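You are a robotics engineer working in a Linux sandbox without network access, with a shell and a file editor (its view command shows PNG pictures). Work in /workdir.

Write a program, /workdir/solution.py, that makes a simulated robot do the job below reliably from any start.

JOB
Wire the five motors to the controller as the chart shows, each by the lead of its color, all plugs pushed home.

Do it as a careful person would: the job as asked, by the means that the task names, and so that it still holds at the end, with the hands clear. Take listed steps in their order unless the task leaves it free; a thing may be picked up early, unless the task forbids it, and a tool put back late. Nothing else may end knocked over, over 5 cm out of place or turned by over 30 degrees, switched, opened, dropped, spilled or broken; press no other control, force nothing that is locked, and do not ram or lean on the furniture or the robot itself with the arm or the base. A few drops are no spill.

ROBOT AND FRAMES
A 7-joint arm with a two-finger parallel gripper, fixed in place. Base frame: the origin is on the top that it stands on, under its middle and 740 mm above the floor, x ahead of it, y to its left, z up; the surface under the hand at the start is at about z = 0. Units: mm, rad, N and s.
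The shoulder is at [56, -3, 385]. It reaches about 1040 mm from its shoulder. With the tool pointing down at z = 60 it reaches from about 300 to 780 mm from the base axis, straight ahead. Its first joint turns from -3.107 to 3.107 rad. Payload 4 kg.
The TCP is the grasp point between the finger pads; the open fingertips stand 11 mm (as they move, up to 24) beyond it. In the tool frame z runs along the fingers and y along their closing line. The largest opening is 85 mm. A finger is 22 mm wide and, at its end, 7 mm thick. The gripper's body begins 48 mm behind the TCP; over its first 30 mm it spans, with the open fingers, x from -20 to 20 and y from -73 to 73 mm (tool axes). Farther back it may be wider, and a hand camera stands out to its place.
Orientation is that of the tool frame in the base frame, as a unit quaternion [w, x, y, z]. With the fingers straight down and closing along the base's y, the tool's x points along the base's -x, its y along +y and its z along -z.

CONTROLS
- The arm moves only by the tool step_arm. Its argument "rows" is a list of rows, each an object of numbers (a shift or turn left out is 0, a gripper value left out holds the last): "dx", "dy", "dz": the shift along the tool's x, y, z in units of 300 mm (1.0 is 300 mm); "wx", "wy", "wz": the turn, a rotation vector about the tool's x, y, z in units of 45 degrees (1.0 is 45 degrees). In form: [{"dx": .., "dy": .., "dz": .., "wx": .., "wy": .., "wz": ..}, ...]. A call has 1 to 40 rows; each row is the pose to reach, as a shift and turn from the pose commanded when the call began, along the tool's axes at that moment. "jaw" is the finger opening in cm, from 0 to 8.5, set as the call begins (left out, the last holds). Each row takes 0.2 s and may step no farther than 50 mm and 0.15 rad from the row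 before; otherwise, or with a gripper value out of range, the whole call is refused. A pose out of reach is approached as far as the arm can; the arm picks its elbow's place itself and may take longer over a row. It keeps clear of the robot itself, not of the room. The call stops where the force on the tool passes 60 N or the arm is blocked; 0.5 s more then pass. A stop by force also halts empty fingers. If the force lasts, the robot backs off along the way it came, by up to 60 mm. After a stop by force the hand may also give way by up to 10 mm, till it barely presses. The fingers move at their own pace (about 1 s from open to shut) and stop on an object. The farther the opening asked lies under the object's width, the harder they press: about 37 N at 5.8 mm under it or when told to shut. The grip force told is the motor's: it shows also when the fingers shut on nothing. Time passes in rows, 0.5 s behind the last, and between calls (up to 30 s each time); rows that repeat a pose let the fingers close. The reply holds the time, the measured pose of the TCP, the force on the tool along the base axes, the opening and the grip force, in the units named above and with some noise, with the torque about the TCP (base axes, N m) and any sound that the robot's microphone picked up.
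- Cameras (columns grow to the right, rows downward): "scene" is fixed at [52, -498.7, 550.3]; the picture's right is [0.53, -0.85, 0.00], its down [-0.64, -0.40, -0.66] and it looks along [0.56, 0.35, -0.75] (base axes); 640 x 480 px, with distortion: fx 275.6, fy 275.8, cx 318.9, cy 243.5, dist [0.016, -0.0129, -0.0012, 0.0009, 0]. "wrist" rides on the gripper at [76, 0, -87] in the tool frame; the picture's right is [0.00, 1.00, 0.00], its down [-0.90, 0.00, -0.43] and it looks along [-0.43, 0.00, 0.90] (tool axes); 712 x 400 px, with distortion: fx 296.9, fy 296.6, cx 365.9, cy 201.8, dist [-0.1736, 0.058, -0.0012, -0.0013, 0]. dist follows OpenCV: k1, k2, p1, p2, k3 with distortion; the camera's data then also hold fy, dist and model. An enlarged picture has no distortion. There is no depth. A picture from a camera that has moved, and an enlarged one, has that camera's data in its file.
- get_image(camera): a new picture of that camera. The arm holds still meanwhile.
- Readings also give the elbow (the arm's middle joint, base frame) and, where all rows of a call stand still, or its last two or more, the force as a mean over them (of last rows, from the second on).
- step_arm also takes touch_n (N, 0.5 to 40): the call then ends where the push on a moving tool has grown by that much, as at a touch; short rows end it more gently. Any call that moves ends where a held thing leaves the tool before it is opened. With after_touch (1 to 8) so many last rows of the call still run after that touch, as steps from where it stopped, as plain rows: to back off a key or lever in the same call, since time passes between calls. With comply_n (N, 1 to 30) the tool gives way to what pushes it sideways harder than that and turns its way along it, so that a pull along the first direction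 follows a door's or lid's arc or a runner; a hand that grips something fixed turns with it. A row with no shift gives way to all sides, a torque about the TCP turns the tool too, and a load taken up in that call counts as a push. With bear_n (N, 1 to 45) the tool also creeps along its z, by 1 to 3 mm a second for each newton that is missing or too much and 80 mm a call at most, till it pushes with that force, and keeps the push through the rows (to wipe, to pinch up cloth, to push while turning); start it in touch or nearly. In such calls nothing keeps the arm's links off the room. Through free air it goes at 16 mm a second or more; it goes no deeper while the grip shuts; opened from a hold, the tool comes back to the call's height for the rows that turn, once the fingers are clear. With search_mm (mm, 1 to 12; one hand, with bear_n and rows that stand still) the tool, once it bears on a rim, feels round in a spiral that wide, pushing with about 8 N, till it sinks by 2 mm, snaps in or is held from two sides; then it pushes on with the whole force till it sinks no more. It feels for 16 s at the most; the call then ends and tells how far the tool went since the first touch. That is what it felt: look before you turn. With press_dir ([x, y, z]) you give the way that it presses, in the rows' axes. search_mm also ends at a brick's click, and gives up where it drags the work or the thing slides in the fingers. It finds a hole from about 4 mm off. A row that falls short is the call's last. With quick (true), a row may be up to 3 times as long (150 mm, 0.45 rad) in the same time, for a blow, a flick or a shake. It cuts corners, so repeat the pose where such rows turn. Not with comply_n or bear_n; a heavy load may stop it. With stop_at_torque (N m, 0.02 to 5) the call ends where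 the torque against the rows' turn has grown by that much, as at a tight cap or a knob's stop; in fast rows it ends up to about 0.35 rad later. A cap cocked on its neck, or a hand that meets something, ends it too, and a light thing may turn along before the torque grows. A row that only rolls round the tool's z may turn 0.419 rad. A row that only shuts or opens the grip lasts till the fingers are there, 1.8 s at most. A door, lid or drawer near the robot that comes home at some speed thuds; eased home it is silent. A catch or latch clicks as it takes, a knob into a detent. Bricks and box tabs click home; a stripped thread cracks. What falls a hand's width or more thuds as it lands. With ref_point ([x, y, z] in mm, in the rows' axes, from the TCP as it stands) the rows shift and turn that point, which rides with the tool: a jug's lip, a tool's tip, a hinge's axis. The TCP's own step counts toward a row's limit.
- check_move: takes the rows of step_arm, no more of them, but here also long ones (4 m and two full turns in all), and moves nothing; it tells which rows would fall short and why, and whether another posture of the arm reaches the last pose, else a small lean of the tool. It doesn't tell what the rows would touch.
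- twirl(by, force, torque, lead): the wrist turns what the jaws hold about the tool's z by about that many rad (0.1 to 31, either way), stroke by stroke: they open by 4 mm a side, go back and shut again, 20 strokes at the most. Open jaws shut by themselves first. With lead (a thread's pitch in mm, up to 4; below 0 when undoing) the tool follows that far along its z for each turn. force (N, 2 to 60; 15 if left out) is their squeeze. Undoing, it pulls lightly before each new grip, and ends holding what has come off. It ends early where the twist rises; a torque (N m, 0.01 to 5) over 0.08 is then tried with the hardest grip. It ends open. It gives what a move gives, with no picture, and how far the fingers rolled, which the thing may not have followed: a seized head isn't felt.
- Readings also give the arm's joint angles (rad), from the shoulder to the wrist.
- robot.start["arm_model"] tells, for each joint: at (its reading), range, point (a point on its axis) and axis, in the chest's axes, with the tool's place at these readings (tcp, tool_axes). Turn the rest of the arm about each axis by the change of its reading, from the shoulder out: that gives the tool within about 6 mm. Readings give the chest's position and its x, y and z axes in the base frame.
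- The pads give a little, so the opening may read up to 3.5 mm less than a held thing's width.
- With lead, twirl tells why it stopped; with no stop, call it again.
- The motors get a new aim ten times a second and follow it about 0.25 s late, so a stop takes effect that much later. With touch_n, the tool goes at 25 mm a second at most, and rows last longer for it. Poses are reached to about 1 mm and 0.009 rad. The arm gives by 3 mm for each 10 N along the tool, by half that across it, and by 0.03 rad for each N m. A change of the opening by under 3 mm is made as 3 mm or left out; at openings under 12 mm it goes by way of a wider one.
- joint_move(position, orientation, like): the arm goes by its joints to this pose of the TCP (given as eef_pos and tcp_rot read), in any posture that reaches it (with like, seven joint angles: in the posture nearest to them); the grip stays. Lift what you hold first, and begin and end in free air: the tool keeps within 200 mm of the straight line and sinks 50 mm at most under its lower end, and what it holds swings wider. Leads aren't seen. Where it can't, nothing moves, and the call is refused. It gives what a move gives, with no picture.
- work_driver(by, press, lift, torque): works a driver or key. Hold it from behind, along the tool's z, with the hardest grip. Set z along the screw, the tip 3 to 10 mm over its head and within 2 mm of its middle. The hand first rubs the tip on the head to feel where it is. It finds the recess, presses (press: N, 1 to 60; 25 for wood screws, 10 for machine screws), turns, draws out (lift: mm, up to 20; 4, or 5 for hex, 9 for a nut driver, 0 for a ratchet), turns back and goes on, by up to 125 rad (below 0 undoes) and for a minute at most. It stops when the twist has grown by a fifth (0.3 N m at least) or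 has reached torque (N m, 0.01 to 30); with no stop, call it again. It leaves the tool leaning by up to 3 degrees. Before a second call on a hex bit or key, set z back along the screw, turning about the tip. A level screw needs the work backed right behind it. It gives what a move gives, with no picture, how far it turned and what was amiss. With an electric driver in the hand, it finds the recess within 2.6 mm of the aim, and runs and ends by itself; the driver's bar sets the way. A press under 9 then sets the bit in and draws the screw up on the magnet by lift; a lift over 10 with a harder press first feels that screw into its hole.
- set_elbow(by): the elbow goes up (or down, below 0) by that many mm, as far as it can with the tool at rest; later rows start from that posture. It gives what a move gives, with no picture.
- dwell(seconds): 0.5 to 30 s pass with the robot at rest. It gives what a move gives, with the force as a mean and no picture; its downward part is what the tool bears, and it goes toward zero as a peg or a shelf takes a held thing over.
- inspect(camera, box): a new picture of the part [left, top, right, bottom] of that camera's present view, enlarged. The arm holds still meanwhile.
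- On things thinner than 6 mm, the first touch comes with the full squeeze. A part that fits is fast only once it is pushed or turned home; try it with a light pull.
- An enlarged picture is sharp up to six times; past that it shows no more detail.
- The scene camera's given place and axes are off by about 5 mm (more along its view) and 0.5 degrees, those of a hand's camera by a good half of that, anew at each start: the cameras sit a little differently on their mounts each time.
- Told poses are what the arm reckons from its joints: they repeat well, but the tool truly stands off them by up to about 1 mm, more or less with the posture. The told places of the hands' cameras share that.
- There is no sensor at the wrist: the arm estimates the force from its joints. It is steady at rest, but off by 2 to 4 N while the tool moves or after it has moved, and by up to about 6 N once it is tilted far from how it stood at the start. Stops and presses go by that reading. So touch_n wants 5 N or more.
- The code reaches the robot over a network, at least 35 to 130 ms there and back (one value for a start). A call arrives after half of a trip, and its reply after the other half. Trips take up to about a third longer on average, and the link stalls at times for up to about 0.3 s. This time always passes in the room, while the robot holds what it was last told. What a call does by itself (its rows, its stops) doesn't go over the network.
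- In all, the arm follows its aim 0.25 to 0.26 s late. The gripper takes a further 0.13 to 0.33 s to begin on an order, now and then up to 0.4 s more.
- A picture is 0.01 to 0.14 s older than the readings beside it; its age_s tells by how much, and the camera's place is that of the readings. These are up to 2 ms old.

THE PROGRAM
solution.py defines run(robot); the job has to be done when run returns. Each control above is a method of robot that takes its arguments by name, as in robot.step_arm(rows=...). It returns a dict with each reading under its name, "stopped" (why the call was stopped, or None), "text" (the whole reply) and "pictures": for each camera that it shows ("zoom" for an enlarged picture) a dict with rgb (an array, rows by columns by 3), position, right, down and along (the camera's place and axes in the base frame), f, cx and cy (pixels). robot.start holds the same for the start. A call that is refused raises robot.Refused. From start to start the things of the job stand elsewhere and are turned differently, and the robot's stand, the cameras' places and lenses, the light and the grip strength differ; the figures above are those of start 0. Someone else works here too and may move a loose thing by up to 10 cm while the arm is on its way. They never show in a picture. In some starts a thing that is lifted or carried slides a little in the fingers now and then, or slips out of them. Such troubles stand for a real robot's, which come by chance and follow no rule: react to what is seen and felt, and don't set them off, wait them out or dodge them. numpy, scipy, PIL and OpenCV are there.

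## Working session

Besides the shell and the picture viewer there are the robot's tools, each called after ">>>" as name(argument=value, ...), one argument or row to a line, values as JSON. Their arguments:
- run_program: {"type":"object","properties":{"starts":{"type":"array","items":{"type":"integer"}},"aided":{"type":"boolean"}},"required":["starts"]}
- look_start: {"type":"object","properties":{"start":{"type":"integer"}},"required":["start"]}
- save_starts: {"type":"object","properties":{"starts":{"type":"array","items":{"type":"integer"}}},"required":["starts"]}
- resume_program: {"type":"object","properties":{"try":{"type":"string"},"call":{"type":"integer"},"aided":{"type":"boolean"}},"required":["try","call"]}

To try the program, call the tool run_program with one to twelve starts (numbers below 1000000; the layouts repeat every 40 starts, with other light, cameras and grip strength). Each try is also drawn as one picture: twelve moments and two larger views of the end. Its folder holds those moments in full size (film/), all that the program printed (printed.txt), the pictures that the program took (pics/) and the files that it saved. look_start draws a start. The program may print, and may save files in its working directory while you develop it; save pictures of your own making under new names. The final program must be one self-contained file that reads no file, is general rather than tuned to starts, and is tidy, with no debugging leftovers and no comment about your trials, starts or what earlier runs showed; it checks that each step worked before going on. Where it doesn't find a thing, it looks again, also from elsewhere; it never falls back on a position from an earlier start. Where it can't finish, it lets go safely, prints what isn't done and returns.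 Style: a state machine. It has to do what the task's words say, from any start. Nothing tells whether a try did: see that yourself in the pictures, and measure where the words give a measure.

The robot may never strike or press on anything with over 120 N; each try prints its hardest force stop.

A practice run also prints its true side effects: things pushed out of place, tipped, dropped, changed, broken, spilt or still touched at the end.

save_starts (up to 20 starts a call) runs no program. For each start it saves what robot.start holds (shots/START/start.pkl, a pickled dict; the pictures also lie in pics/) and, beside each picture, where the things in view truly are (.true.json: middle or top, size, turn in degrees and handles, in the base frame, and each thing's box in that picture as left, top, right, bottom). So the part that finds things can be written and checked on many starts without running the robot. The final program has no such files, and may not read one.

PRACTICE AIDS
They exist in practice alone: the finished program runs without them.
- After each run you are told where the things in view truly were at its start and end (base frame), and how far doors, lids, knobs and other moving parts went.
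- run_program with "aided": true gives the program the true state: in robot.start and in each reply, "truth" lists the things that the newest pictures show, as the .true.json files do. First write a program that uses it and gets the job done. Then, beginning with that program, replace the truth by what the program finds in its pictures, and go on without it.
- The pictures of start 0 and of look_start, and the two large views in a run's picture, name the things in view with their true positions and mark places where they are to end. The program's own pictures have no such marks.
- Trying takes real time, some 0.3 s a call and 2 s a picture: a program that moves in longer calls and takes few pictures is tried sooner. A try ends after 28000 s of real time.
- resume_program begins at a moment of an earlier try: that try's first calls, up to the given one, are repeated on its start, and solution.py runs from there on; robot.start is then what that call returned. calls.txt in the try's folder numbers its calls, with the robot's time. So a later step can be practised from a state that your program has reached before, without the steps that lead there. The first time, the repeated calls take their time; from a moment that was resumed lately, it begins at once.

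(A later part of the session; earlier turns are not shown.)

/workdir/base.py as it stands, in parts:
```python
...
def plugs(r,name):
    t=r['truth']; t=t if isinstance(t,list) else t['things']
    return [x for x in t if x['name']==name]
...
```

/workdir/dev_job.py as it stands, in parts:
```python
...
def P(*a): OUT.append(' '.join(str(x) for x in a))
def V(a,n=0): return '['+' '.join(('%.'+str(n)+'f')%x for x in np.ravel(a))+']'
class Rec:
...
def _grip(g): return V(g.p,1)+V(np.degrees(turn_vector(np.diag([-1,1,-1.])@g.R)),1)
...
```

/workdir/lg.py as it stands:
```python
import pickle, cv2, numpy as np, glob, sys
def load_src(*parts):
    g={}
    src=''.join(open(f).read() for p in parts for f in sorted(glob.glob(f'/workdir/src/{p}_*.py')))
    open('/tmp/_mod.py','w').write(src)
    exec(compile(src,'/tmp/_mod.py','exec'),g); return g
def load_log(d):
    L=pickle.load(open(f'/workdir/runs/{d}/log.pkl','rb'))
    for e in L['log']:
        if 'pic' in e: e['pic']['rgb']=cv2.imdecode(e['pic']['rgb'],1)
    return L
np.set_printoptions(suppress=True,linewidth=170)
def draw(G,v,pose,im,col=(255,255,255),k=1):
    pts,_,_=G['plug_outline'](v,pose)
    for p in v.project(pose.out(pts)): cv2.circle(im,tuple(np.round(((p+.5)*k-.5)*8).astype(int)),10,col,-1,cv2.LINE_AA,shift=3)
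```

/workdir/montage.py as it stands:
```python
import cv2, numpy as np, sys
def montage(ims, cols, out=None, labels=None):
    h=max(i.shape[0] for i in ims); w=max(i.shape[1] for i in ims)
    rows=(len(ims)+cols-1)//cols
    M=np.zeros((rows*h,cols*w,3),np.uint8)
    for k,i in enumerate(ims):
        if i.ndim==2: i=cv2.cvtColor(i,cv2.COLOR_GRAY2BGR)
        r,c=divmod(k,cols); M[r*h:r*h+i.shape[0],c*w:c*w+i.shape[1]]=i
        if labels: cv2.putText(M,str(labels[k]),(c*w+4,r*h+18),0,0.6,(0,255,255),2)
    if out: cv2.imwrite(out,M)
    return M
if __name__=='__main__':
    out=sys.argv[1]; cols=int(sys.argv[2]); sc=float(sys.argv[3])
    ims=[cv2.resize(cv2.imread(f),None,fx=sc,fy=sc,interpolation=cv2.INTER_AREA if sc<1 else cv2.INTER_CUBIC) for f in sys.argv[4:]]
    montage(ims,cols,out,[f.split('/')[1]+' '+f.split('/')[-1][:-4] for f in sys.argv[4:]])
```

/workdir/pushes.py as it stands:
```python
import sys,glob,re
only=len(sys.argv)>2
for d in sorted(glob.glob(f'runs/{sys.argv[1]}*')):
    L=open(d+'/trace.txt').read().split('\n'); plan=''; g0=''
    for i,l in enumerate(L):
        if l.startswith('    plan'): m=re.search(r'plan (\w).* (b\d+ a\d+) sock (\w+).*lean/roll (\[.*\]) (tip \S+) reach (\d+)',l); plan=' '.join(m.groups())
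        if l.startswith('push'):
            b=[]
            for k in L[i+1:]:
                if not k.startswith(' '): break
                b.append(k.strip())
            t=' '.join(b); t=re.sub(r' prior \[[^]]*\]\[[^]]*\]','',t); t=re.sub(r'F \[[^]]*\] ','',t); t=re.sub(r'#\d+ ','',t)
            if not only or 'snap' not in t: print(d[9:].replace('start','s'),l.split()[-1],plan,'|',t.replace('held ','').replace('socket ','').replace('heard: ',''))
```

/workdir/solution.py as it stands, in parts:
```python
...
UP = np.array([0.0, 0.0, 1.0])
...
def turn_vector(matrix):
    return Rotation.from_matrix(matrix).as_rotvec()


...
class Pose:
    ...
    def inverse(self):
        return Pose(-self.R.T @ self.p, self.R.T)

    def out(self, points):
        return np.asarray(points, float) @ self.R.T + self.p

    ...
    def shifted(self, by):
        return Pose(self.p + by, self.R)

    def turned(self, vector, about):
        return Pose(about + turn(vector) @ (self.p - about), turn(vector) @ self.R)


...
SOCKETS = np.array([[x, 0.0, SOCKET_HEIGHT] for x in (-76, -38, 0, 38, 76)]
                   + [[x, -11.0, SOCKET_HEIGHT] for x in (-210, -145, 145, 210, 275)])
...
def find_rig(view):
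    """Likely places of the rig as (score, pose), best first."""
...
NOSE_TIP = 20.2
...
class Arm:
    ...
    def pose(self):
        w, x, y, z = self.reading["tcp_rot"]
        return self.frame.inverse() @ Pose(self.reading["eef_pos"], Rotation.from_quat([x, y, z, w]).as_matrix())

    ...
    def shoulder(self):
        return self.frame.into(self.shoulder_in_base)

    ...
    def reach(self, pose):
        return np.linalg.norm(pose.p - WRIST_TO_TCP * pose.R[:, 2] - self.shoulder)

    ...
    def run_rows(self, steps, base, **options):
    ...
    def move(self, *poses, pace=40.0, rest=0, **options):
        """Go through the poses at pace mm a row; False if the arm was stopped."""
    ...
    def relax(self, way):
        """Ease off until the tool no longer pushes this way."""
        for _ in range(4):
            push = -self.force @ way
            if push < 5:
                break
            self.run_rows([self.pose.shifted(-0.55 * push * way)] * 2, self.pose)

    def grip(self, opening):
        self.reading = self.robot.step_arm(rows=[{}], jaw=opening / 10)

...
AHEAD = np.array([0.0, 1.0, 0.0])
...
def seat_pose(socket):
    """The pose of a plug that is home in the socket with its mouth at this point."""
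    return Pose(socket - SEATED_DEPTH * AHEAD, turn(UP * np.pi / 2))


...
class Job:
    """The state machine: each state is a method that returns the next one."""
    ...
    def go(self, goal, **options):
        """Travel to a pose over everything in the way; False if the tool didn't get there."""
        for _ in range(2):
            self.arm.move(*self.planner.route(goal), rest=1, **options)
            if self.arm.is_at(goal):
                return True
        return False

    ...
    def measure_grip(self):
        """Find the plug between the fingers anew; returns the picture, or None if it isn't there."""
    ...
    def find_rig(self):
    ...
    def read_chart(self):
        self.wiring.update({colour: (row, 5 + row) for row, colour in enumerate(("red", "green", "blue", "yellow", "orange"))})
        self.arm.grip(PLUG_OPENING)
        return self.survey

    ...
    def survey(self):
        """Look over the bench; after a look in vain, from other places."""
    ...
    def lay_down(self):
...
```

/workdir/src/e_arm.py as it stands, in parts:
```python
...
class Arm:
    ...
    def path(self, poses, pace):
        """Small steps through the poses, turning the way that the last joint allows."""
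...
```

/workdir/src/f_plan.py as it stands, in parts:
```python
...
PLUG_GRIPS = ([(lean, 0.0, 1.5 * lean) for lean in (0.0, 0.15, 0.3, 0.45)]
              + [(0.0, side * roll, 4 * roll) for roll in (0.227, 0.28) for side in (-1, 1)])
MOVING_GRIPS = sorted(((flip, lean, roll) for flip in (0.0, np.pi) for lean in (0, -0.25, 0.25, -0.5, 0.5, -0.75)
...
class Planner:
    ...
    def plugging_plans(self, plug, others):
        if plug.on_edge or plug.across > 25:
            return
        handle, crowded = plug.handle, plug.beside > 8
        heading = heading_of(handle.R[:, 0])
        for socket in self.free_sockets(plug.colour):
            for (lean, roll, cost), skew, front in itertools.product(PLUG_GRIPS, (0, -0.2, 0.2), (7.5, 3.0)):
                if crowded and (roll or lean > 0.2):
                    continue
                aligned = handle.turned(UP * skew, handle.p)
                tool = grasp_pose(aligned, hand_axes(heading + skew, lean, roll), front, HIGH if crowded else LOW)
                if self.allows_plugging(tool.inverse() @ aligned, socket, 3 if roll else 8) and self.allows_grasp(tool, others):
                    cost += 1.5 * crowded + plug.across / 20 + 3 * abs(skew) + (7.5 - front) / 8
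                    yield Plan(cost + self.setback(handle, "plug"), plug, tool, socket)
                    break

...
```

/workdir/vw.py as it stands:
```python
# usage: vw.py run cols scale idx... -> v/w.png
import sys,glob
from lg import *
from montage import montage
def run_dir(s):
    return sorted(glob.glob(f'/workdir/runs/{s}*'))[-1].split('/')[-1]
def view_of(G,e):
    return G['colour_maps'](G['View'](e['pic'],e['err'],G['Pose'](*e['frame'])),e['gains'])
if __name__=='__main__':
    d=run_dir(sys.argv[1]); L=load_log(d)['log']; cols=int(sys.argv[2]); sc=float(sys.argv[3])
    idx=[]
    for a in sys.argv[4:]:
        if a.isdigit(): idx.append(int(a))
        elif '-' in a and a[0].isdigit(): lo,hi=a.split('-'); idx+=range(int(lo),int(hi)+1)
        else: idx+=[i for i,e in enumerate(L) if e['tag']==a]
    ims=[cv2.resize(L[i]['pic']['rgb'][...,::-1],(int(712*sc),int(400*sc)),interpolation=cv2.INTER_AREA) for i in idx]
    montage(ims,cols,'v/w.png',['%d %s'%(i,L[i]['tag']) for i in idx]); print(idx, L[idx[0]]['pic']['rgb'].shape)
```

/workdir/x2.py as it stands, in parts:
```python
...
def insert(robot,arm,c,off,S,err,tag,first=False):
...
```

View /workdir/v/w.png

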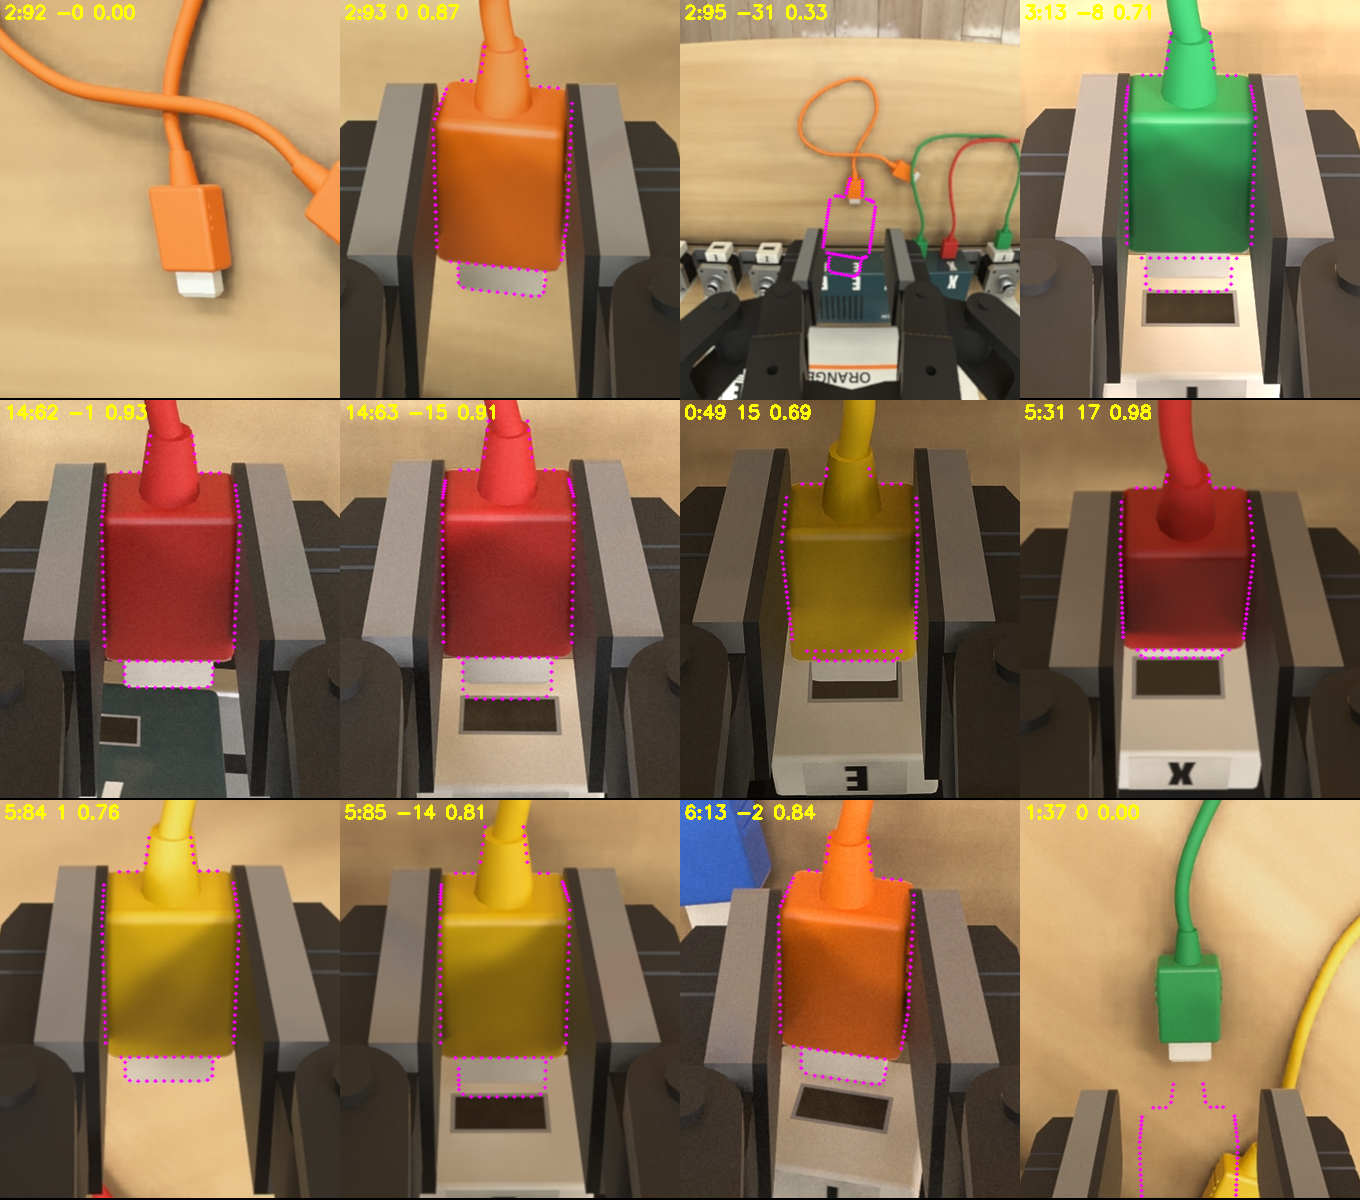

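```bash
cd /workdir && sed -i "s|    return sorted(glob.glob(f'/workdir/runs/{s}\*'))\[-1\].split('/')\[-1\]|    return sorted(glob.glob(f'/workdir/runs/{s}') or glob.glob(f'/workdir/runs/{s}*'))[-1].split('/')[-1]|" vw.py && python - <<'EOF'
from lg import *
from collections import defaultdict
R=pickle.load(open('rigs.pkl','rb')); groups=defaultdict(list)
for s in range(40):
    if s==2: continue
    st=pickle.load(open(f'shots/{s}/start.pkl','rb'))
    j=np.add(st['chest position'],st['arm_model']['point']); x,y,a=R[s]; c,sn=np.cos(a),np.sin(a)
    p=j[0]; u,v=c*(p[0]-x)+sn*(p[1]-y),-sn*(p[0]-x)+c*(p[1]-y)
    def need(su,sv):
        for r in np.arange(0,30,.25):
            for sg in(1,-1):
                t=np.radians(r)*sg; w=np.array([su+(19+309.5)*np.sin(t),sv-14.5,34+(19+309.5)*np.cos(t)])
                d=np.linalg.norm(w-[u,v,385])
                if 252<=d<=728: return r*sg
    groups[(int(round(u/20)*20),int(round(v/25)*25))].append((s,need(-210,-11),need(-145,-11),need(210,-11),need(275,-11)))
for k,g in sorted(groups.items()): print(k,[t[0] for t in g],np.mean([t[1:] for t in g],0).round(1))
EOF
python pushes.py 012 | grep snap | grep -v '\[-*0 -*0\] tip 0' | cut -c1-150; python - <<'EOF'
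import sys; sys.path.insert(0,'/workdir')
from lg import *
L=load_log('012_start6')['log']
print([t for t in L[13]['truth'] if 'orange plug' in t['name']] if isinstance(L[13]['truth'],list) else str(L[13]['truth'])[:1500])
EOF
```

```text
(-520, -100) [15] [  0.    0.    0.  -11.5]
(-520, -75) [4] [  0.    0.    0.  -11.2]
(-520, 75) [20, 27, 31] [  0.    0.   -0.3 -11.8]
(-500, -125) [23] [ 0.   0.   0.  -9.5]
(-500, -25) [25, 28] [ 0.   0.   0.  -8.9]
(-500, 0) [9, 17] [ 0.   0.   0.  -9.6]
(-500, 50) [29] [  0.   0.   0. -10.]
(-500, 75) [12, 32, 39] [  0.    0.    0.  -10.2]
(-500, 100) [14, 37] [  0.    0.    0.  -10.5]
(-480, -25) [16, 30] [ 0.   0.   0.  -4.1]
(-480, 0) [8, 33] [ 0.   0.   0.  -5.2]
(-460, 25) [7, 10, 21] [ 0.   0.   0.  -2.3]
(-460, 50) [22] [ 0.   0.   0.  -1.8]
(-460, 75) [11, 13, 34] [ 0.   0.   0.  -2.7]
(-460, 100) [6, 19, 35] [ 0.   0.   0.  -2.2]
(-440, 0) [3] [4.8 0.  0.  0. ]
(-440, 25) [0] [3.2 0.  0.  0. ]
(-420, 25) [5] [5.5 0.  0.  0. ]
(-420, 50) [26] [3.2 0.  0.  0. ]
(-400, 50) [24] [8.2 0.  0.  0. ]
(520, 50) [38] [2.2 0.  0.  0. ]
(540, 25) [18] [3.2 0.  0.  0. ]
(580, -125) [1, 36] [12.   0.5  0.   0. ]
s0 p22 o b54 a0 4 [-0 0] tip 5 527 | [-7.9 0.3 22.4][-0.6 2.7 0.4] 0.93 18.0 [-0.1 0.1 0.2] [76.5 -19.3 56.6] 18.0 r20: T snap
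s0 p40 g b0 a0 1 [9 0] tip 0 355 | [-4.7 0.4 21.3][0.2 8.1 0.2] 0.94 18.0 [-0.1 -0.1 -0.1] [-37.5 -18.7 54.2] 18.0 r17: T snap
s0 p51 y b0 a0 8 [9 -0] tip 0 257 | [-8.5 0.5 21.1][0.7 13.5 0.8] 0.70 18.0 None [209.2 -35.0 52.3] 18.0 r23: T snap
s0 p60 y b85 a2 3 [-0 0] tip 5 524 | [-8.4 0.2 22.9][0.5 2.1 0.0] 1.00 18.0 [-0.1 -0.0 -0.0] [38.1 -19.6 56.9] 18.0 r19: T snap
s0 p69 b b0 a0 2 [9 0] tip 0 713 | [-3.7 0.5 21.0][-0.1 8.2 -0.1] 1.00 18.0 [-0.3 -0.2 -0.2] [0.3 -17.7 54.2] 18.0 r19: T snap
s0 p78 b b132 a0 7 [-0 0] tip 5 621 | [-3.2 0.5 24.2][-1.3 0.6 -0.0] 0.83 18.0 [-0.2 0.0 0.0] [145.7 -24.8 58.6] 18.0 r22: T snap
s0 p105 r b0 a0 5 [17 -0] tip 0 420 | [-4.3 0.6 22.5][-0.2 32.6 -0.1] 0.97 18.0 None [-209.5 -33.4 49.9] 18.0 r19: T snap
s12 p40 r b81 a0 0 [-0 0] tip 5 576 | [-8.1 0.7 22.9][0.1 2.8 0.1] 0.93 18.0 [0.0 0.1 0.1] [-75.1 -17.8 57.0] 18.0 r20: T snap
s12 p49 o b0 a0 4 [9 0] tip 0 569 | [-8.5 0.9 21.3][-0.4 7.7 0.3] 1.00 18.0 [0.0 -0.1 -0.1] [76.7 -22.3 54.7] 18.0 r21: T snap
s14 p39 b b0 a0 2 [-0 -13] tip 0 722 | [-9.1 0.8 22.0][7.7 -0.8 -0.3] 0.93 18.8 [-0.3 0.0 -0.0] [-2.9 -18.3 55.9] 18.4 r20: T snap
s14 p48 b b0 a0 7 [9 -0] tip 0 701 | [-3.5 0.3 20.1][-0.1 10.3 -0.4] 0.94 18.0 [-0.1 0.2 0.3] [144.8 -27.5 53.3] 18.0 r22: T snap
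s16 p31 r b107 a0 0 [-0 0] tip 5 527 | [-7.5 0.4 23.5][0.7 2.2 -0.0] 0.93 18.1 [-0.3 0.0 0.0] [-76.1 -18.2 57.1] 18.1 r17: T snap
s16 p40 b b0 a0 2 [9 0] tip 0 723 | [-10.5 0.3 21.6][-0.0 9.7 0.0] 0.94 18.1 [-0.2 0.1 0.1] [0.1 -23.7 54.2] 18.1 r19: T snap
s16 p87 o b109 a0 4 [-0 0] tip 5 543 | [-7.7 0.6 23.3][3.2 3.8 0.1] 0.93 18.3 [-0.3 -0.1 -0.1] [74.9 -17.4 56.1] 18.3 r22: T snap
s19 p84 r b30 a0 0 [-0 0] tip 5 480 | [-7.2 1.2 22.7][0.1 2.5 0.2] 0.93 18.0 [-0.9 -0.3 -0.3] [-76.0 -18.8 56.8] 18.0 r18: T snap
s19 p108 y b118 a0 3 [-0 0] tip 5 602 | [-6.8 0.9 22.6][0.0 0.2 0.4] 0.93 18.0 [0.3 0.3 0.3] [38.9 -17.0 57.6] 18.0 r20: T snap
s3 p50 b b0 a0 2 [-0 -13] tip 0 706 | [-10.0 0.9 22.6][5.5 -0.2 -0.4] 0.93 18.3 [0.0 0.2 0.2] [-1.1 -17.6 56.5] 18.3 r19: T snap
s3 p59 b b143 a0 7 [-0 0] tip 5 654 | [-4.3 1.1 23.3][0.4 -1.3 -0.3] 0.81 18.0 [-0.3 0.4 0.4] [145.4 -24.1 57.5] 18.0 r22: T snap
s3 p68 y b0 a0 8 [9 0] tip 0 279 | [-4.1 1.1 20.6][0.2 8.6 -0.2] 0.82 18.0 [-0.2 0.4 0.6] [210.4 -28.4 54.6] 18.0 r23: T snap
s3 p77 y b95 a0 3 [-0 0] tip 5 494 | [-8.4 0.8 23.2][0.2 -0.4 -0.1] 0.93 18.0 [-0.1 0.3 0.3] [38.8 -18.0 58.0] 18.0 r19: T snap
s3 p98 r b0 a0 5 [17 0] tip 0 477 | [-3.6 0.9 23.1][-0.5 18.5 -0.3] 0.95 18.0 [-0.3 -0.2 -0.3] [-208.8 -31.9 54.1] 18.0 r17: T snap
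s3 p107 r b131 a0 0 [-0 0] tip 5 490 | [-8.2 1.2 22.8][5.0 2.4 -0.7] 0.93 18.3 [-0.0 0.1 0.1] [-76.9 -18.6 56.5] 18.3 r18: T snap
s6 p95 y b49 a18 3 [-0 0] tip 5 541 | [-8.2 -0.2 23.3][-0.4 1.9 0.5] 1.00 17.9 [0.3 -0.1 -0.1] [38.1 -19.8 57.5] 17.9 r20: T snap
s9 p37 g b122 a0 6 [-0 0] tip 5 365 | [-3.6 0.8 23.6][-0.4 1.4 0.1] 0.97 18.0 [-0.1 0.1 0.1] [-144.3 -25.5 58.1] 18.0 r17: T snap
s9 p46 g b0 a0 1 [26 0] tip 0 472 | [-9.2 0.9 27.0][0.3 25.7 -0.2] 1.00 18.0 [-0.4 0.2 0.5] [-37.7 -28.9 55.7] 18.0 r21: T snap
s9 p58 o b49 a0 4 [-0 0] tip 5 519 | [-9.6 0.7 23.3][0.0 -0.4 -0.2] 1.00 18.0 [-0.3 0.3 0.3] [76.6 -18.2 57.9] 18.0 r22: T snap
s9 p70 o b0 a0 9 [-0 -13] tip 0 570 | [-4.3 0.9 21.9][11.3 -0.8 -0.8] 0.76 19.2 [-0.2 0.2 0.2] [271.4 -24.7 56.5] 19.2 r24: T snap
s9 p104 y b158 a4 3 [-0 0] tip 5 473 | [-7.7 0.4 23.1][-1.3 -0.1 0.0] 1.00 18.0 [-0.1 0.3 0.3] [38.7 -15.1 57.4] 18.0 r23: T snap
[{'name': 'orange plug', 'centre': [599.0, -194.0, 6.0], 'size': [18.0, 12.0, 41.0], 'yaw': 51.0, 'tilt': 90, 'foot_top_z': [0.0, 12.0]}, {'name': 'orange plug', 'centre': [795.0, -124.0, 34.0], 'size': [18.0, 12.0, 41.0], 'yaw': 1.0, 'tilt': 90, 'foot_top_z': [28.0, 40.0]}]
```

```bash
cd /workdir && cat > x3.py <<'EOF'

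def run(robot):
    rec=Rec(robot); job=Job(rec); rec.job=job; arm=job.arm; P('x')
    job.find_rig(); job.read_chart(); job.survey()
    job.bench.plugs=[p for p in job.bench.plugs if 330<np.linalg.norm((p.pose.p-arm.shoulder)[:2])<650 and p.beside<5 and p.across<5][:1]
    plug=job.bench.plugs[0]; job.wiring.clear(); job.wiring[plug.colour]=(7 if arm.shoulder[0]<0 and arm.shoulder[0]>-490 else 6,)
    state=job.choose
    while state.__name__!='carry': state=state()
    mouth=SOCKETS[job.socket]
    def seat_for(dx=0,dz=0,roll=0,pitch=0,yaw=0):
        s=seat_pose(mouth+[dx,0,dz]); s=s.turned(np.radians([pitch,roll,yaw]),mouth+[dx,0,dz]); return s@job.grip.inverse()
    def measure():
        arm.move(seat_for().shifted(-45*AHEAD),pace=12,rest=2); job.measure_grip(); return _grip(job.grip)
    def depth(): return (arm.pose@job.grip).out([NOSE_TIP,0,0])[1]-mouth[1]
    job.go(seat_for().shifted(-45*AHEAD+35*UP),pace=25)
    try:
        P('grip',measure())
        for kw in [{}]+[dict(dz=z) for z in(1,-1,1.5,-1.5,2,-2,2.5,-2.5,4)]+[dict(dx=x) for x in(1.5,-1.5,2.5,-2.5)]+[dict(roll=r) for r in(3,-3,5,-5,7,-7)]+[dict(pitch=r) for r in(6,-6,12)]+[dict(yaw=r) for r in(3,-3)]:
            s=seat_for(**kw); arm.move(s.shifted(-14*AHEAD),s.shifted(-11*AHEAD),pace=5,rest=2)
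            arm.move(s.shifted(10*AHEAD),pace=1.5,touch_n=6); P('A',kw,'%.1f'%depth(),V(arm.force),'snap'*('snap' in arm.reading['text']))
            arm.move(s.shifted(-14*AHEAD),pace=5,rest=1)
        for kw in [{},dict(dz=1),dict(dz=-1),dict(roll=3),dict(roll=-5),dict(pitch=6),dict(pitch=-6),dict(dx=1.2),{}]:
            g=measure(); s=seat_for(**kw); arm.move(s.shifted(-14*AHEAD),s.shifted(-11*AHEAD),pace=8,rest=2); out=[]
            for f in(14,20,25,30,35,40):
                arm.move(s.shifted(45*AHEAD),pace=2,touch_n=f); sn='snap' in arm.reading['text']; out.append('%d:%.1f%s'%(f,depth(),'S'*sn))
                arm.relax(AHEAD)
                if sn: break
            P('B',g,kw,*out)
            arm.move(s.shifted(-25*AHEAD),pace=4,rest=2)
    finally:
        open('trace.txt','w').write('\n'.join(OUT))
EOF
cat src/[a-z]_*.py dev_job.py x3.py > solution.py; python chk.py
```

```text
ok 1361 lines
```

>>> run_program(
  starts=[5,2,6],
)

```text
start 5: the program ran to its end; ended at 408 s after 194 calls; force stops 0; side effects: rig lead x a is still touched; picture: runs/013_start5/film.png
truly, at the start (base frame, mm): red motor lead middle [303.0, -589.0, 3.0]; red plug middle [339.0, -502.0, 6.0], turned -41.0 degrees; red plug middle [384.0, -541.0, 6.0], turned -41.0 degrees; green motor lead middle [136.0, -364.0, 3.0]; green plug middle [147.0, -271.0, 6.0], turned -26.0 degrees; green plug middle [201.0, -297.0, 6.0], turned -26.0 degrees; blue motor lead middle [449.0, -596.0, 3.0]; blue plug middle [533.0, -553.0, 6.0], turned -81.0 degrees; blue plug middle [542.0, -613.0, 6.0], turned -81.0 degrees; yellow motor lead middle [-31.0, -282.0, 2.0]; yellow plug middle [44.0, -226.0, 6.0], turned -72.0 degrees; yellow plug middle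 [63.0, -283.0, 6.0], turned -72.0 degrees; orange motor lead middle [360.0, -516.0, 3.0]; orange plug middle [381.0, -424.0, 6.0], turned -32.0 degrees; orange plug middle [432.0, -456.0, 6.0], turned -32.0 degrees
truly, at the end (base frame, mm): red motor lead middle [322.0, -536.0, 13.0]; red plug middle [411.0, -458.0, 35.0], turned -45.0 degrees; red plug middle [389.0, -537.0, 6.0], turned -58.0 degrees; green motor lead middle [136.0, -364.0, 3.0]; green plug middle [147.0, -271.0, 6.0], turned -26.0 degrees; green plug middle [201.0, -297.0, 6.0], turned -26.0 degrees; blue motor lead middle [449.0, -596.0, 3.0]; blue plug middle [533.0, -553.0, 6.0], turned -81.0 degrees; blue plug middle [542.0, -613.0, 6.0], turned -81.0 degrees; yellow motor lead middle [-31.0, -282.0, 2.0]; yellow plug middle [44.0, -226.0, 6.0], turned -72.0 degrees; yellow plug middle [63.0, -283.0, 6.0], turned -72.0 degrees; orange motor lead middle [360.0, -516.0, 3.0]; orange plug middle [381.0, -424.0, 6.0], turned -32.0 degrees; orange plug middle [432.0, -456.0, 6.0], turned -32.0 degrees; wiring chart middle [577.0, -190.0, 133.0], turned -59.0 degrees

start 2: the program ran to its end; ended at 396 s after 184 calls; force stops 0; side effects: rig lead x a is still touched; picture: runs/013_start2/film.png
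truly, at the start (base frame, mm): red motor lead middle [550.0, 343.0, 4.0]; red plug middle [488.0, 412.0, 6.0], turned 24.0 degrees; red plug middle [542.0, 437.0, 6.0], turned 23.0 degrees; green motor lead middle [399.0, 124.0, 3.0]; green plug middle [345.0, 200.0, 6.0], turned 16.0 degrees; green plug middle [403.0, 218.0, 6.0], turned 16.0 degrees; blue motor lead middle [676.0, 455.0, 3.0]; blue plug middle [608.0, 519.0, 6.0], turned 28.0 degrees; blue plug middle [661.0, 547.0, 6.0], turned 28.0 degrees; yellow motor lead middle [359.0, 53.0, 4.0]; yellow plug middle [279.0, 104.0, 6.0], turned 39.0 degrees; yellow plug middle [327.0, 140.0, 6.0], turned 39.0 degrees; orange motor lead middle [510.0, 292.0, 3.0]; orange plug middle [420.0, 311.0, 6.0], turned 59.0 degrees; orange plug middle [447.0, 363.0, 7.0], turned 58.0 degrees; wiring chart middle [311.0, 536.0, 133.0], turned 36.0 degrees
truly, at the end (base frame, mm): red motor lead middle [604.0, 353.0, 10.0]; red plug middle [529.0, 412.0, 35.0], turned 45.0 degrees; red plug middle [574.0, 431.0, 6.0], turned 42.0 degrees; green motor lead middle [399.0, 124.0, 3.0]; green plug middle [345.0, 200.0, 6.0], turned 16.0 degrees; green plug middle [403.0, 218.0, 6.0], turned 16.0 degrees; blue motor lead middle [676.0, 455.0, 3.0]; blue plug middle [608.0, 519.0, 6.0], turned 28.0 degrees; blue plug middle [661.0, 547.0, 6.0], turned 28.0 degrees; yellow motor lead middle [359.0, 53.0, 4.0]; yellow plug middle [279.0, 104.0, 6.0], turned 39.0 degrees; yellow plug middle [327.0, 140.0, 6.0], turned 39.0 degrees; orange motor lead middle [541.0, 283.0, 6.0]; orange plug middle [447.0, 307.0, 6.0], turned 60.0 degrees; orange plug middle [480.0, 344.0, 8.0], turned 62.0 degrees; wiring chart middle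 [311.0, 536.0, 133.0], turned 36.0 degrees

start 6: the program ran to its end; ended at 334 s after 175 calls; force stops 0; side effects: rig lead x a is still touched; picture: runs/013_start6/film.png
truly, at the start (base frame, mm): red motor lead middle [679.0, -239.0, 3.0]; red plug middle [675.0, -145.0, 6.0], turned -16.0 degrees; red plug middle [733.0, -162.0, 6.0], turned -16.0 degrees; green motor lead middle [393.0, -277.0, 4.0]; green plug middle [354.0, -191.0, 6.0], turned 5.0 degrees; green plug middle [414.0, -186.0, 6.0], turned 5.0 degrees; blue motor lead middle [876.0, -207.0, 3.0]; blue plug middle [826.0, -128.0, 6.0], turned 14.0 degrees; blue plug middle [884.0, -114.0, 6.0], turned 14.0 degrees; yellow motor lead middle [211.0, -151.0, 3.0]; yellow plug middle [152.0, -78.0, 6.0], turned 21.0 degrees; yellow plug middle [208.0, -57.0, 6.0], turned 21.0 degrees; orange motor lead middle [455.0, -250.0, 3.0]; orange plug middle [461.0, -156.0, 6.0], turned -23.0 degrees; orange plug middle [517.0, -179.0, 6.0], turned -23.0 degrees
truly, at the end (base frame, mm): red motor lead middle [685.0, -234.0, 12.0]; red plug middle [665.0, -133.0, 36.0], turned 0.0 degrees; red plug middle [734.0, -160.0, 6.0], turned -12.0 degrees; green motor lead middle [393.0, -277.0, 4.0]; green plug middle [354.0, -191.0, 6.0], turned 5.0 degrees; green plug middle [414.0, -186.0, 6.0], turned 5.0 degrees; blue motor lead middle [876.0, -207.0, 3.0]; blue plug middle [826.0, -128.0, 6.0], turned 14.0 degrees; blue plug middle [884.0, -114.0, 6.0], turned 14.0 degrees; yellow motor lead middle [211.0, -151.0, 3.0]; yellow plug middle [152.0, -78.0, 6.0], turned 21.0 degrees; yellow plug middle [208.0, -57.0, 6.0], turned 21.0 degrees; orange motor lead middle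 [455.0, -250.0, 3.0]; orange plug middle [461.0, -156.0, 6.0], turned -23.0 degrees; orange plug middle [517.0, -179.0, 6.0], turned -23.0 degrees; wiring chart middle [574.0, 154.0, 133.0], turned -4.0 degrees
```

```bash
cd /workdir; paste <(grep '^A' runs/013_start5/trace.txt) <(grep '^A' runs/013_start2/trace.txt | cut -d'}' -f2) <(grep '^A' runs/013_start6/trace.txt| cut -d'}' -f2); grep -h '^B\|^grip' runs/013_start*/trace.txt
```

```text
A {} 2.2 [-1 -0 -1] 	 2.4 [-0 -0 -3] 	 2.4 [-1 1 -2] 
A {'dz': 1} 2.3 [-1 1 0] 	 2.4 [0 -1 -2] 	 2.4 [-3 0 -4] 
A {'dz': -1} 2.3 [1 1 0] 	 2.7 [1 -1 -2] 	 2.3 [-3 -1 2] 
A {'dz': 1.5} 1.1 [-1 -1 0] 	 2.7 [0 -0 -3] 	 2.4 [-2 -0 -4] 
A {'dz': -1.5} 1.5 [0 -0 1] 	 1.9 [-1 -3 -1] 	 0.6 [-2 1 -1] 
A {'dz': 2} 1.3 [-0 1 -2] 	 2.1 [-2 1 -2] 	 1.0 [-1 -0 -4] 
A {'dz': -2} 1.7 [-1 -1 2] 	 1.6 [0 -1 -2] 	 2.6 [-0 0 -2] 
A {'dz': 2.5} 1.1 [-0 1 -1] 	 2.8 [0 -1 -2] 	 0.7 [-1 -0 -3] 
A {'dz': -2.5} 1.6 [-0 -1 -0] 	 1.6 [0 -0 -2] 	 1.7 [-5 1 2] 
A {'dz': 4} 1.4 [-0 0 0] 	 3.7 [0 0 -2] 	 1.0 [-4 -1 -2] 
A {'dx': 1.5} 1.8 [-1 0 -1] 	 2.3 [-0 1 -2] 	 0.8 [-2 0 -5] 
A {'dx': -1.5} 2.6 [-0 -0 1] 	 2.2 [-1 -0 -2] 	 2.1 [1 0 -4] 
A {'dx': 2.5} 1.9 [-0 -1 0] 	 1.8 [0 -2 -3] 	 0.9 [-2 1 -2] 
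A {'dx': -2.5} 1.4 [-1 -1 1] 	 2.2 [-1 -1 -2] 	 1.4 [-0 -1 -6] 
A {'roll': 3} 2.5 [0 -1 0] 	 2.0 [-1 -0 -2] 	 2.1 [0 0 -3] 
A {'roll': -3} 3.0 [-0 -1 -0] 	 2.0 [0 -0 -3] 	 2.6 [-2 2 -1] 
A {'roll': 5} 2.9 [-1 -0 1] 	 2.0 [-0 -1 -3] 	 2.3 [-3 2 -2] 
A {'roll': -5} 2.7 [1 0 1] 	 2.0 [0 -1 -3] 	 2.5 [-3 0 -2] 
A {'roll': 7} 2.5 [-1 -1 -0] 	 2.1 [-0 -1 -2] 	 2.2 [-2 -1 -2] 
A {'roll': -7} 2.8 [0 -1 -0] 	 2.0 [1 -1 -1] 	 2.0 [-3 -1 -3] 
A {'pitch': 6} 2.6 [-1 -0 0] 	 1.7 [-0 -0 -2] 	 2.2 [-1 0 -4] 
A {'pitch': -6} 2.1 [-1 0 2] 	 2.6 [2 -1 -2] 	 2.4 [-1 1 -3] 
A {'pitch': 12} 2.7 [-2 1 -1] 	 2.0 [0 -2 -2] 	 1.3 [-1 -0 -3] 
A {'yaw': 3} 2.8 [0 0 0] 	 2.2 [-1 -1 -4] 	 2.4 [-1 1 -3] 
A {'yaw': -3} 2.9 [-0 1 -0]  p14	 1.9 [-0 0 -2]  p14	 2.5 [-1 1 -3]  p14
grip [-9.4 0.3 21.9][-0.3 7.6 0.1]
B [-8.9 0.1 22.7][-0.3 15.0 0.1] {} 14:3.6 20:8.9S p15
B [-9.4 0.0 22.7][-0.3 11.8 0.1] {'dz': 1} 14:4.0 20:7.8 25:8.1 30:8.2 35:10.0S p16
B [-8.0 0.3 22.7][-0.1 11.6 0.0] {'dz': -1} 14:3.3 20:3.2 25:9.1S p17
B [-8.3 0.2 22.6][-0.3 10.6 0.0] {'roll': 3} 14:3.7 20:3.5 25:3.5 30:3.4 35:3.3 40:3.5 p18
B [-8.0 0.5 22.5][-0.7 11.3 0.2] {'roll': -5} 14:3.3 20:3.5 25:3.5 30:3.5 35:3.6 40:5.4 p19
B [-6.0 0.1 22.2][0.3 11.1 -0.2] {'pitch': 6} 14:4.5 20:5.2 25:9.8S p20
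B [-5.9 -0.1 22.4][0.0 12.9 -0.3] {'pitch': -6} 14:3.5 20:4.3 25:4.4 30:4.5 35:5.9 40:7.3 p21
B [-3.3 0.2 22.4][-0.1 13.6 -0.2] {'dx': 1.2} 14:3.2 20:3.6 25:3.7 30:9.2S p22
B [-3.1 0.3 22.4][-0.2 13.8 0.0] {} 14:3.5 20:9.2S
grip [-4.0 0.6 19.2][-0.3 0.4 -0.2]
B [-3.5 0.8 19.5][-0.4 2.0 -0.1] {} 14:3.0 20:2.8 25:9.0S p15
B [-3.3 0.9 19.6][-0.4 1.9 -0.1] {'dz': 1} 14:2.0 20:4.4 25:5.0 30:5.4 35:8.2 40:11.3S p16
B [-0.3 0.8 20.0][-0.2 1.3 0.5] {'dz': -1} 14:2.5 20:2.9 25:8.7S p17
B [-0.0 0.7 20.1][-0.1 1.2 0.4] {'roll': 3} 14:2.8 20:2.8 25:2.8 30:2.8 35:2.8 40:8.0 p18
B [4.3 0.7 21.0][-1.5 1.2 0.4] {'roll': -5} 14:2.7 20:2.7 25:2.8 30:2.9 35:3.0 40:3.2 p19
B [4.5 0.7 21.0][-0.3 1.5 0.2] {'pitch': 6} 14:2.8 20:3.5 25:4.0 30:4.0 35:4.0 40:4.2 p20
B [4.3 0.7 20.9][-0.2 3.0 0.3] {'pitch': -6} 14:3.0 20:3.1 25:2.8 30:2.7 35:2.6 40:2.5 p21
B [4.7 0.7 20.9][-0.4 3.4 0.4] {'dx': 1.2} 14:2.2 20:3.4 25:3.6 30:3.5 35:3.5 40:3.5 p22
B [4.7 0.6 21.0][-0.4 3.5 0.3] {} 14:2.8 20:3.1 25:3.8 30:3.7 35:3.7 40:3.7
grip [-4.2 0.3 19.2][-0.1 -0.7 0.1]
B [-4.3 -0.0 19.4][-0.2 -1.7 -0.0] {} 14:4.9 20:9.0S p15
B [-4.1 0.5 19.4][-0.3 -1.8 -0.1] {'dz': 1} 14:2.8 20:8.7S p16
B [-4.2 0.2 19.5][-0.2 -1.8 -0.2] {'dz': -1} 14:8.8S p17
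B [-4.2 0.4 19.5][-0.3 -2.1 -0.1] {'roll': 3} 14:2.9 20:2.8 25:2.9 30:2.9 35:2.9 40:2.7 p18
B [-4.1 0.2 19.6][-0.4 -1.9 -0.0] {'roll': -5} 14:2.9 20:2.9 25:2.7 30:2.7 35:2.7 40:2.9 p19
B [-4.0 0.0 19.6][-0.0 -1.9 -0.2] {'pitch': 6} 14:3.1 20:8.8S p20
B [-3.8 0.1 19.7][-0.3 -1.5 -0.0] {'pitch': -6} 14:3.3 20:4.0 25:4.0 30:4.1 35:4.3 40:4.4 p21
B [-4.1 0.2 19.6][-0.1 -1.4 0.0] {'dx': 1.2} 14:5.2 20:9.0S p22
B [-3.9 0.1 19.8][-0.0 -1.1 0.3] {} 14:2.9 20:9.0S
```

```bash
cd /workdir && python - <<'EOF'
def sub(f,a,b):
    s=open(f).read(); assert s.count(a)==1,(f,a,s.count(a)); open(f,'w').write(s.replace(a,b))
sub('src/f_plan.py','for roll in (0.227, 0.28) for side','for roll in (0.31,) for side')
sub('src/f_plan.py','(7.5, 3.0)','(7.5, 5.0, 3.0)')
EOF
cat > x4.py <<'EOF'

def run(robot):
    rec=Rec(robot); job=Job(rec); rec.job=job; arm=job.arm; P('x')
    job.find_rig(); job.read_chart(); job.survey()
    plug=[p for p in job.bench.plugs if 400<np.linalg.norm((p.pose.p-arm.shoulder)[:2])<680 and p.beside<5 and p.across<5][0]
    u=arm.shoulder[0]; sock=9 if u<-450 else 5
    job.wiring.clear(); job.wiring[plug.colour]=(sock,); job.bench.plugs=[plug]
    mouth=SOCKETS[sock]
    def seat_for(dx=0,dz=0,roll=0,pitch=0,yaw=0):
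        s=seat_pose(mouth+[dx,0,dz]); s=s.turned(np.radians([pitch,roll,yaw]),mouth+[dx,0,dz]); return s@job.grip.inverse()
    def depth(): return (arm.pose@job.grip).out([NOSE_TIP,0,0])[1]-mouth[1]
    try:
        for kw in [{},dict(roll=3),dict(roll=-3),dict(pitch=-6),{},dict(dz=1.3)]:
            state=job.choose
            while state and state.__name__!='carry' and job.grasps<12: state=state()
            if not state or job.grasps>=12: break
            g0=_grip(job.grip); o0=arm.opening
            job.go(seat_for().shifted(-45*AHEAD+35*UP),pace=25); arm.move(seat_for().shifted(-45*AHEAD),pace=12,rest=1); job.measure_grip()
            P('G',kw,g0,o0,_grip(job.grip),arm.opening,'reach %.0f'%arm.reach(seat_for()))
            s=seat_for(**kw); arm.move(s.shifted(-14*AHEAD),s.shifted(-11*AHEAD),pace=8,rest=2)
            aim=arm.pose; f0=arm.force; over=-11; ang=np.zeros(3); out=[]
            def press(o,a):
                nonlocal aim,over,ang
                n=int(max(abs(o-over)/3,np.abs(a-ang).max()/1.0,1))
                steps=[s.turned(np.radians(ang+(a-ang)*t),mouth).shifted((over+(o-over)*t)*AHEAD) for t in np.arange(1,n+1)/n]
                arm.run_rows(steps,aim); aim=steps[-1]; over=o; ang=a
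                sn='snap' in arm.reading['text']; F=f0-arm.force
                P('  o%.0f'%o,V(a),'F',V(F),'d%.1f'%depth(),'dp',V(arm.pose.p-aim.p,1),'dr',V(np.degrees(turn_vector(arm.pose.R@aim.R.T)),1),arm.opening,'S'*sn)
                return sn,F[1],(aim.p-arm.pose.p)[1]
            sn,F,give=press(3,np.zeros(3))
            for _ in range(2):
                if sn or F>24: break
                sn,F,give=press(over+min(15,(27-F)*give/max(F,3)),np.zeros(3))
            for a in([0,-4,0],[0,4,0],[5,0,0],[-5,0,0],[0,0,0]):
                if sn: break
                sn,F,give=press(over,np.array(a,float))
            P('R',kw,'snap' if sn else 'FAIL')
            press(-25,np.zeros(3)); arm.move(arm.pose.shifted(-30*AHEAD+20*UP),rest=1)
            job.measure_grip(); job.planner.failures.clear(); job.lay_down(); job.survey()
            job.bench.plugs=job.bench.plugs[:1]
    finally:
        open('trace.txt','w').write('\n'.join(OUT))
EOF
cat src/[a-z]_*.py dev_job.py x4.py > solution.py; python chk.py
```

```text
ok 1372 lines
```

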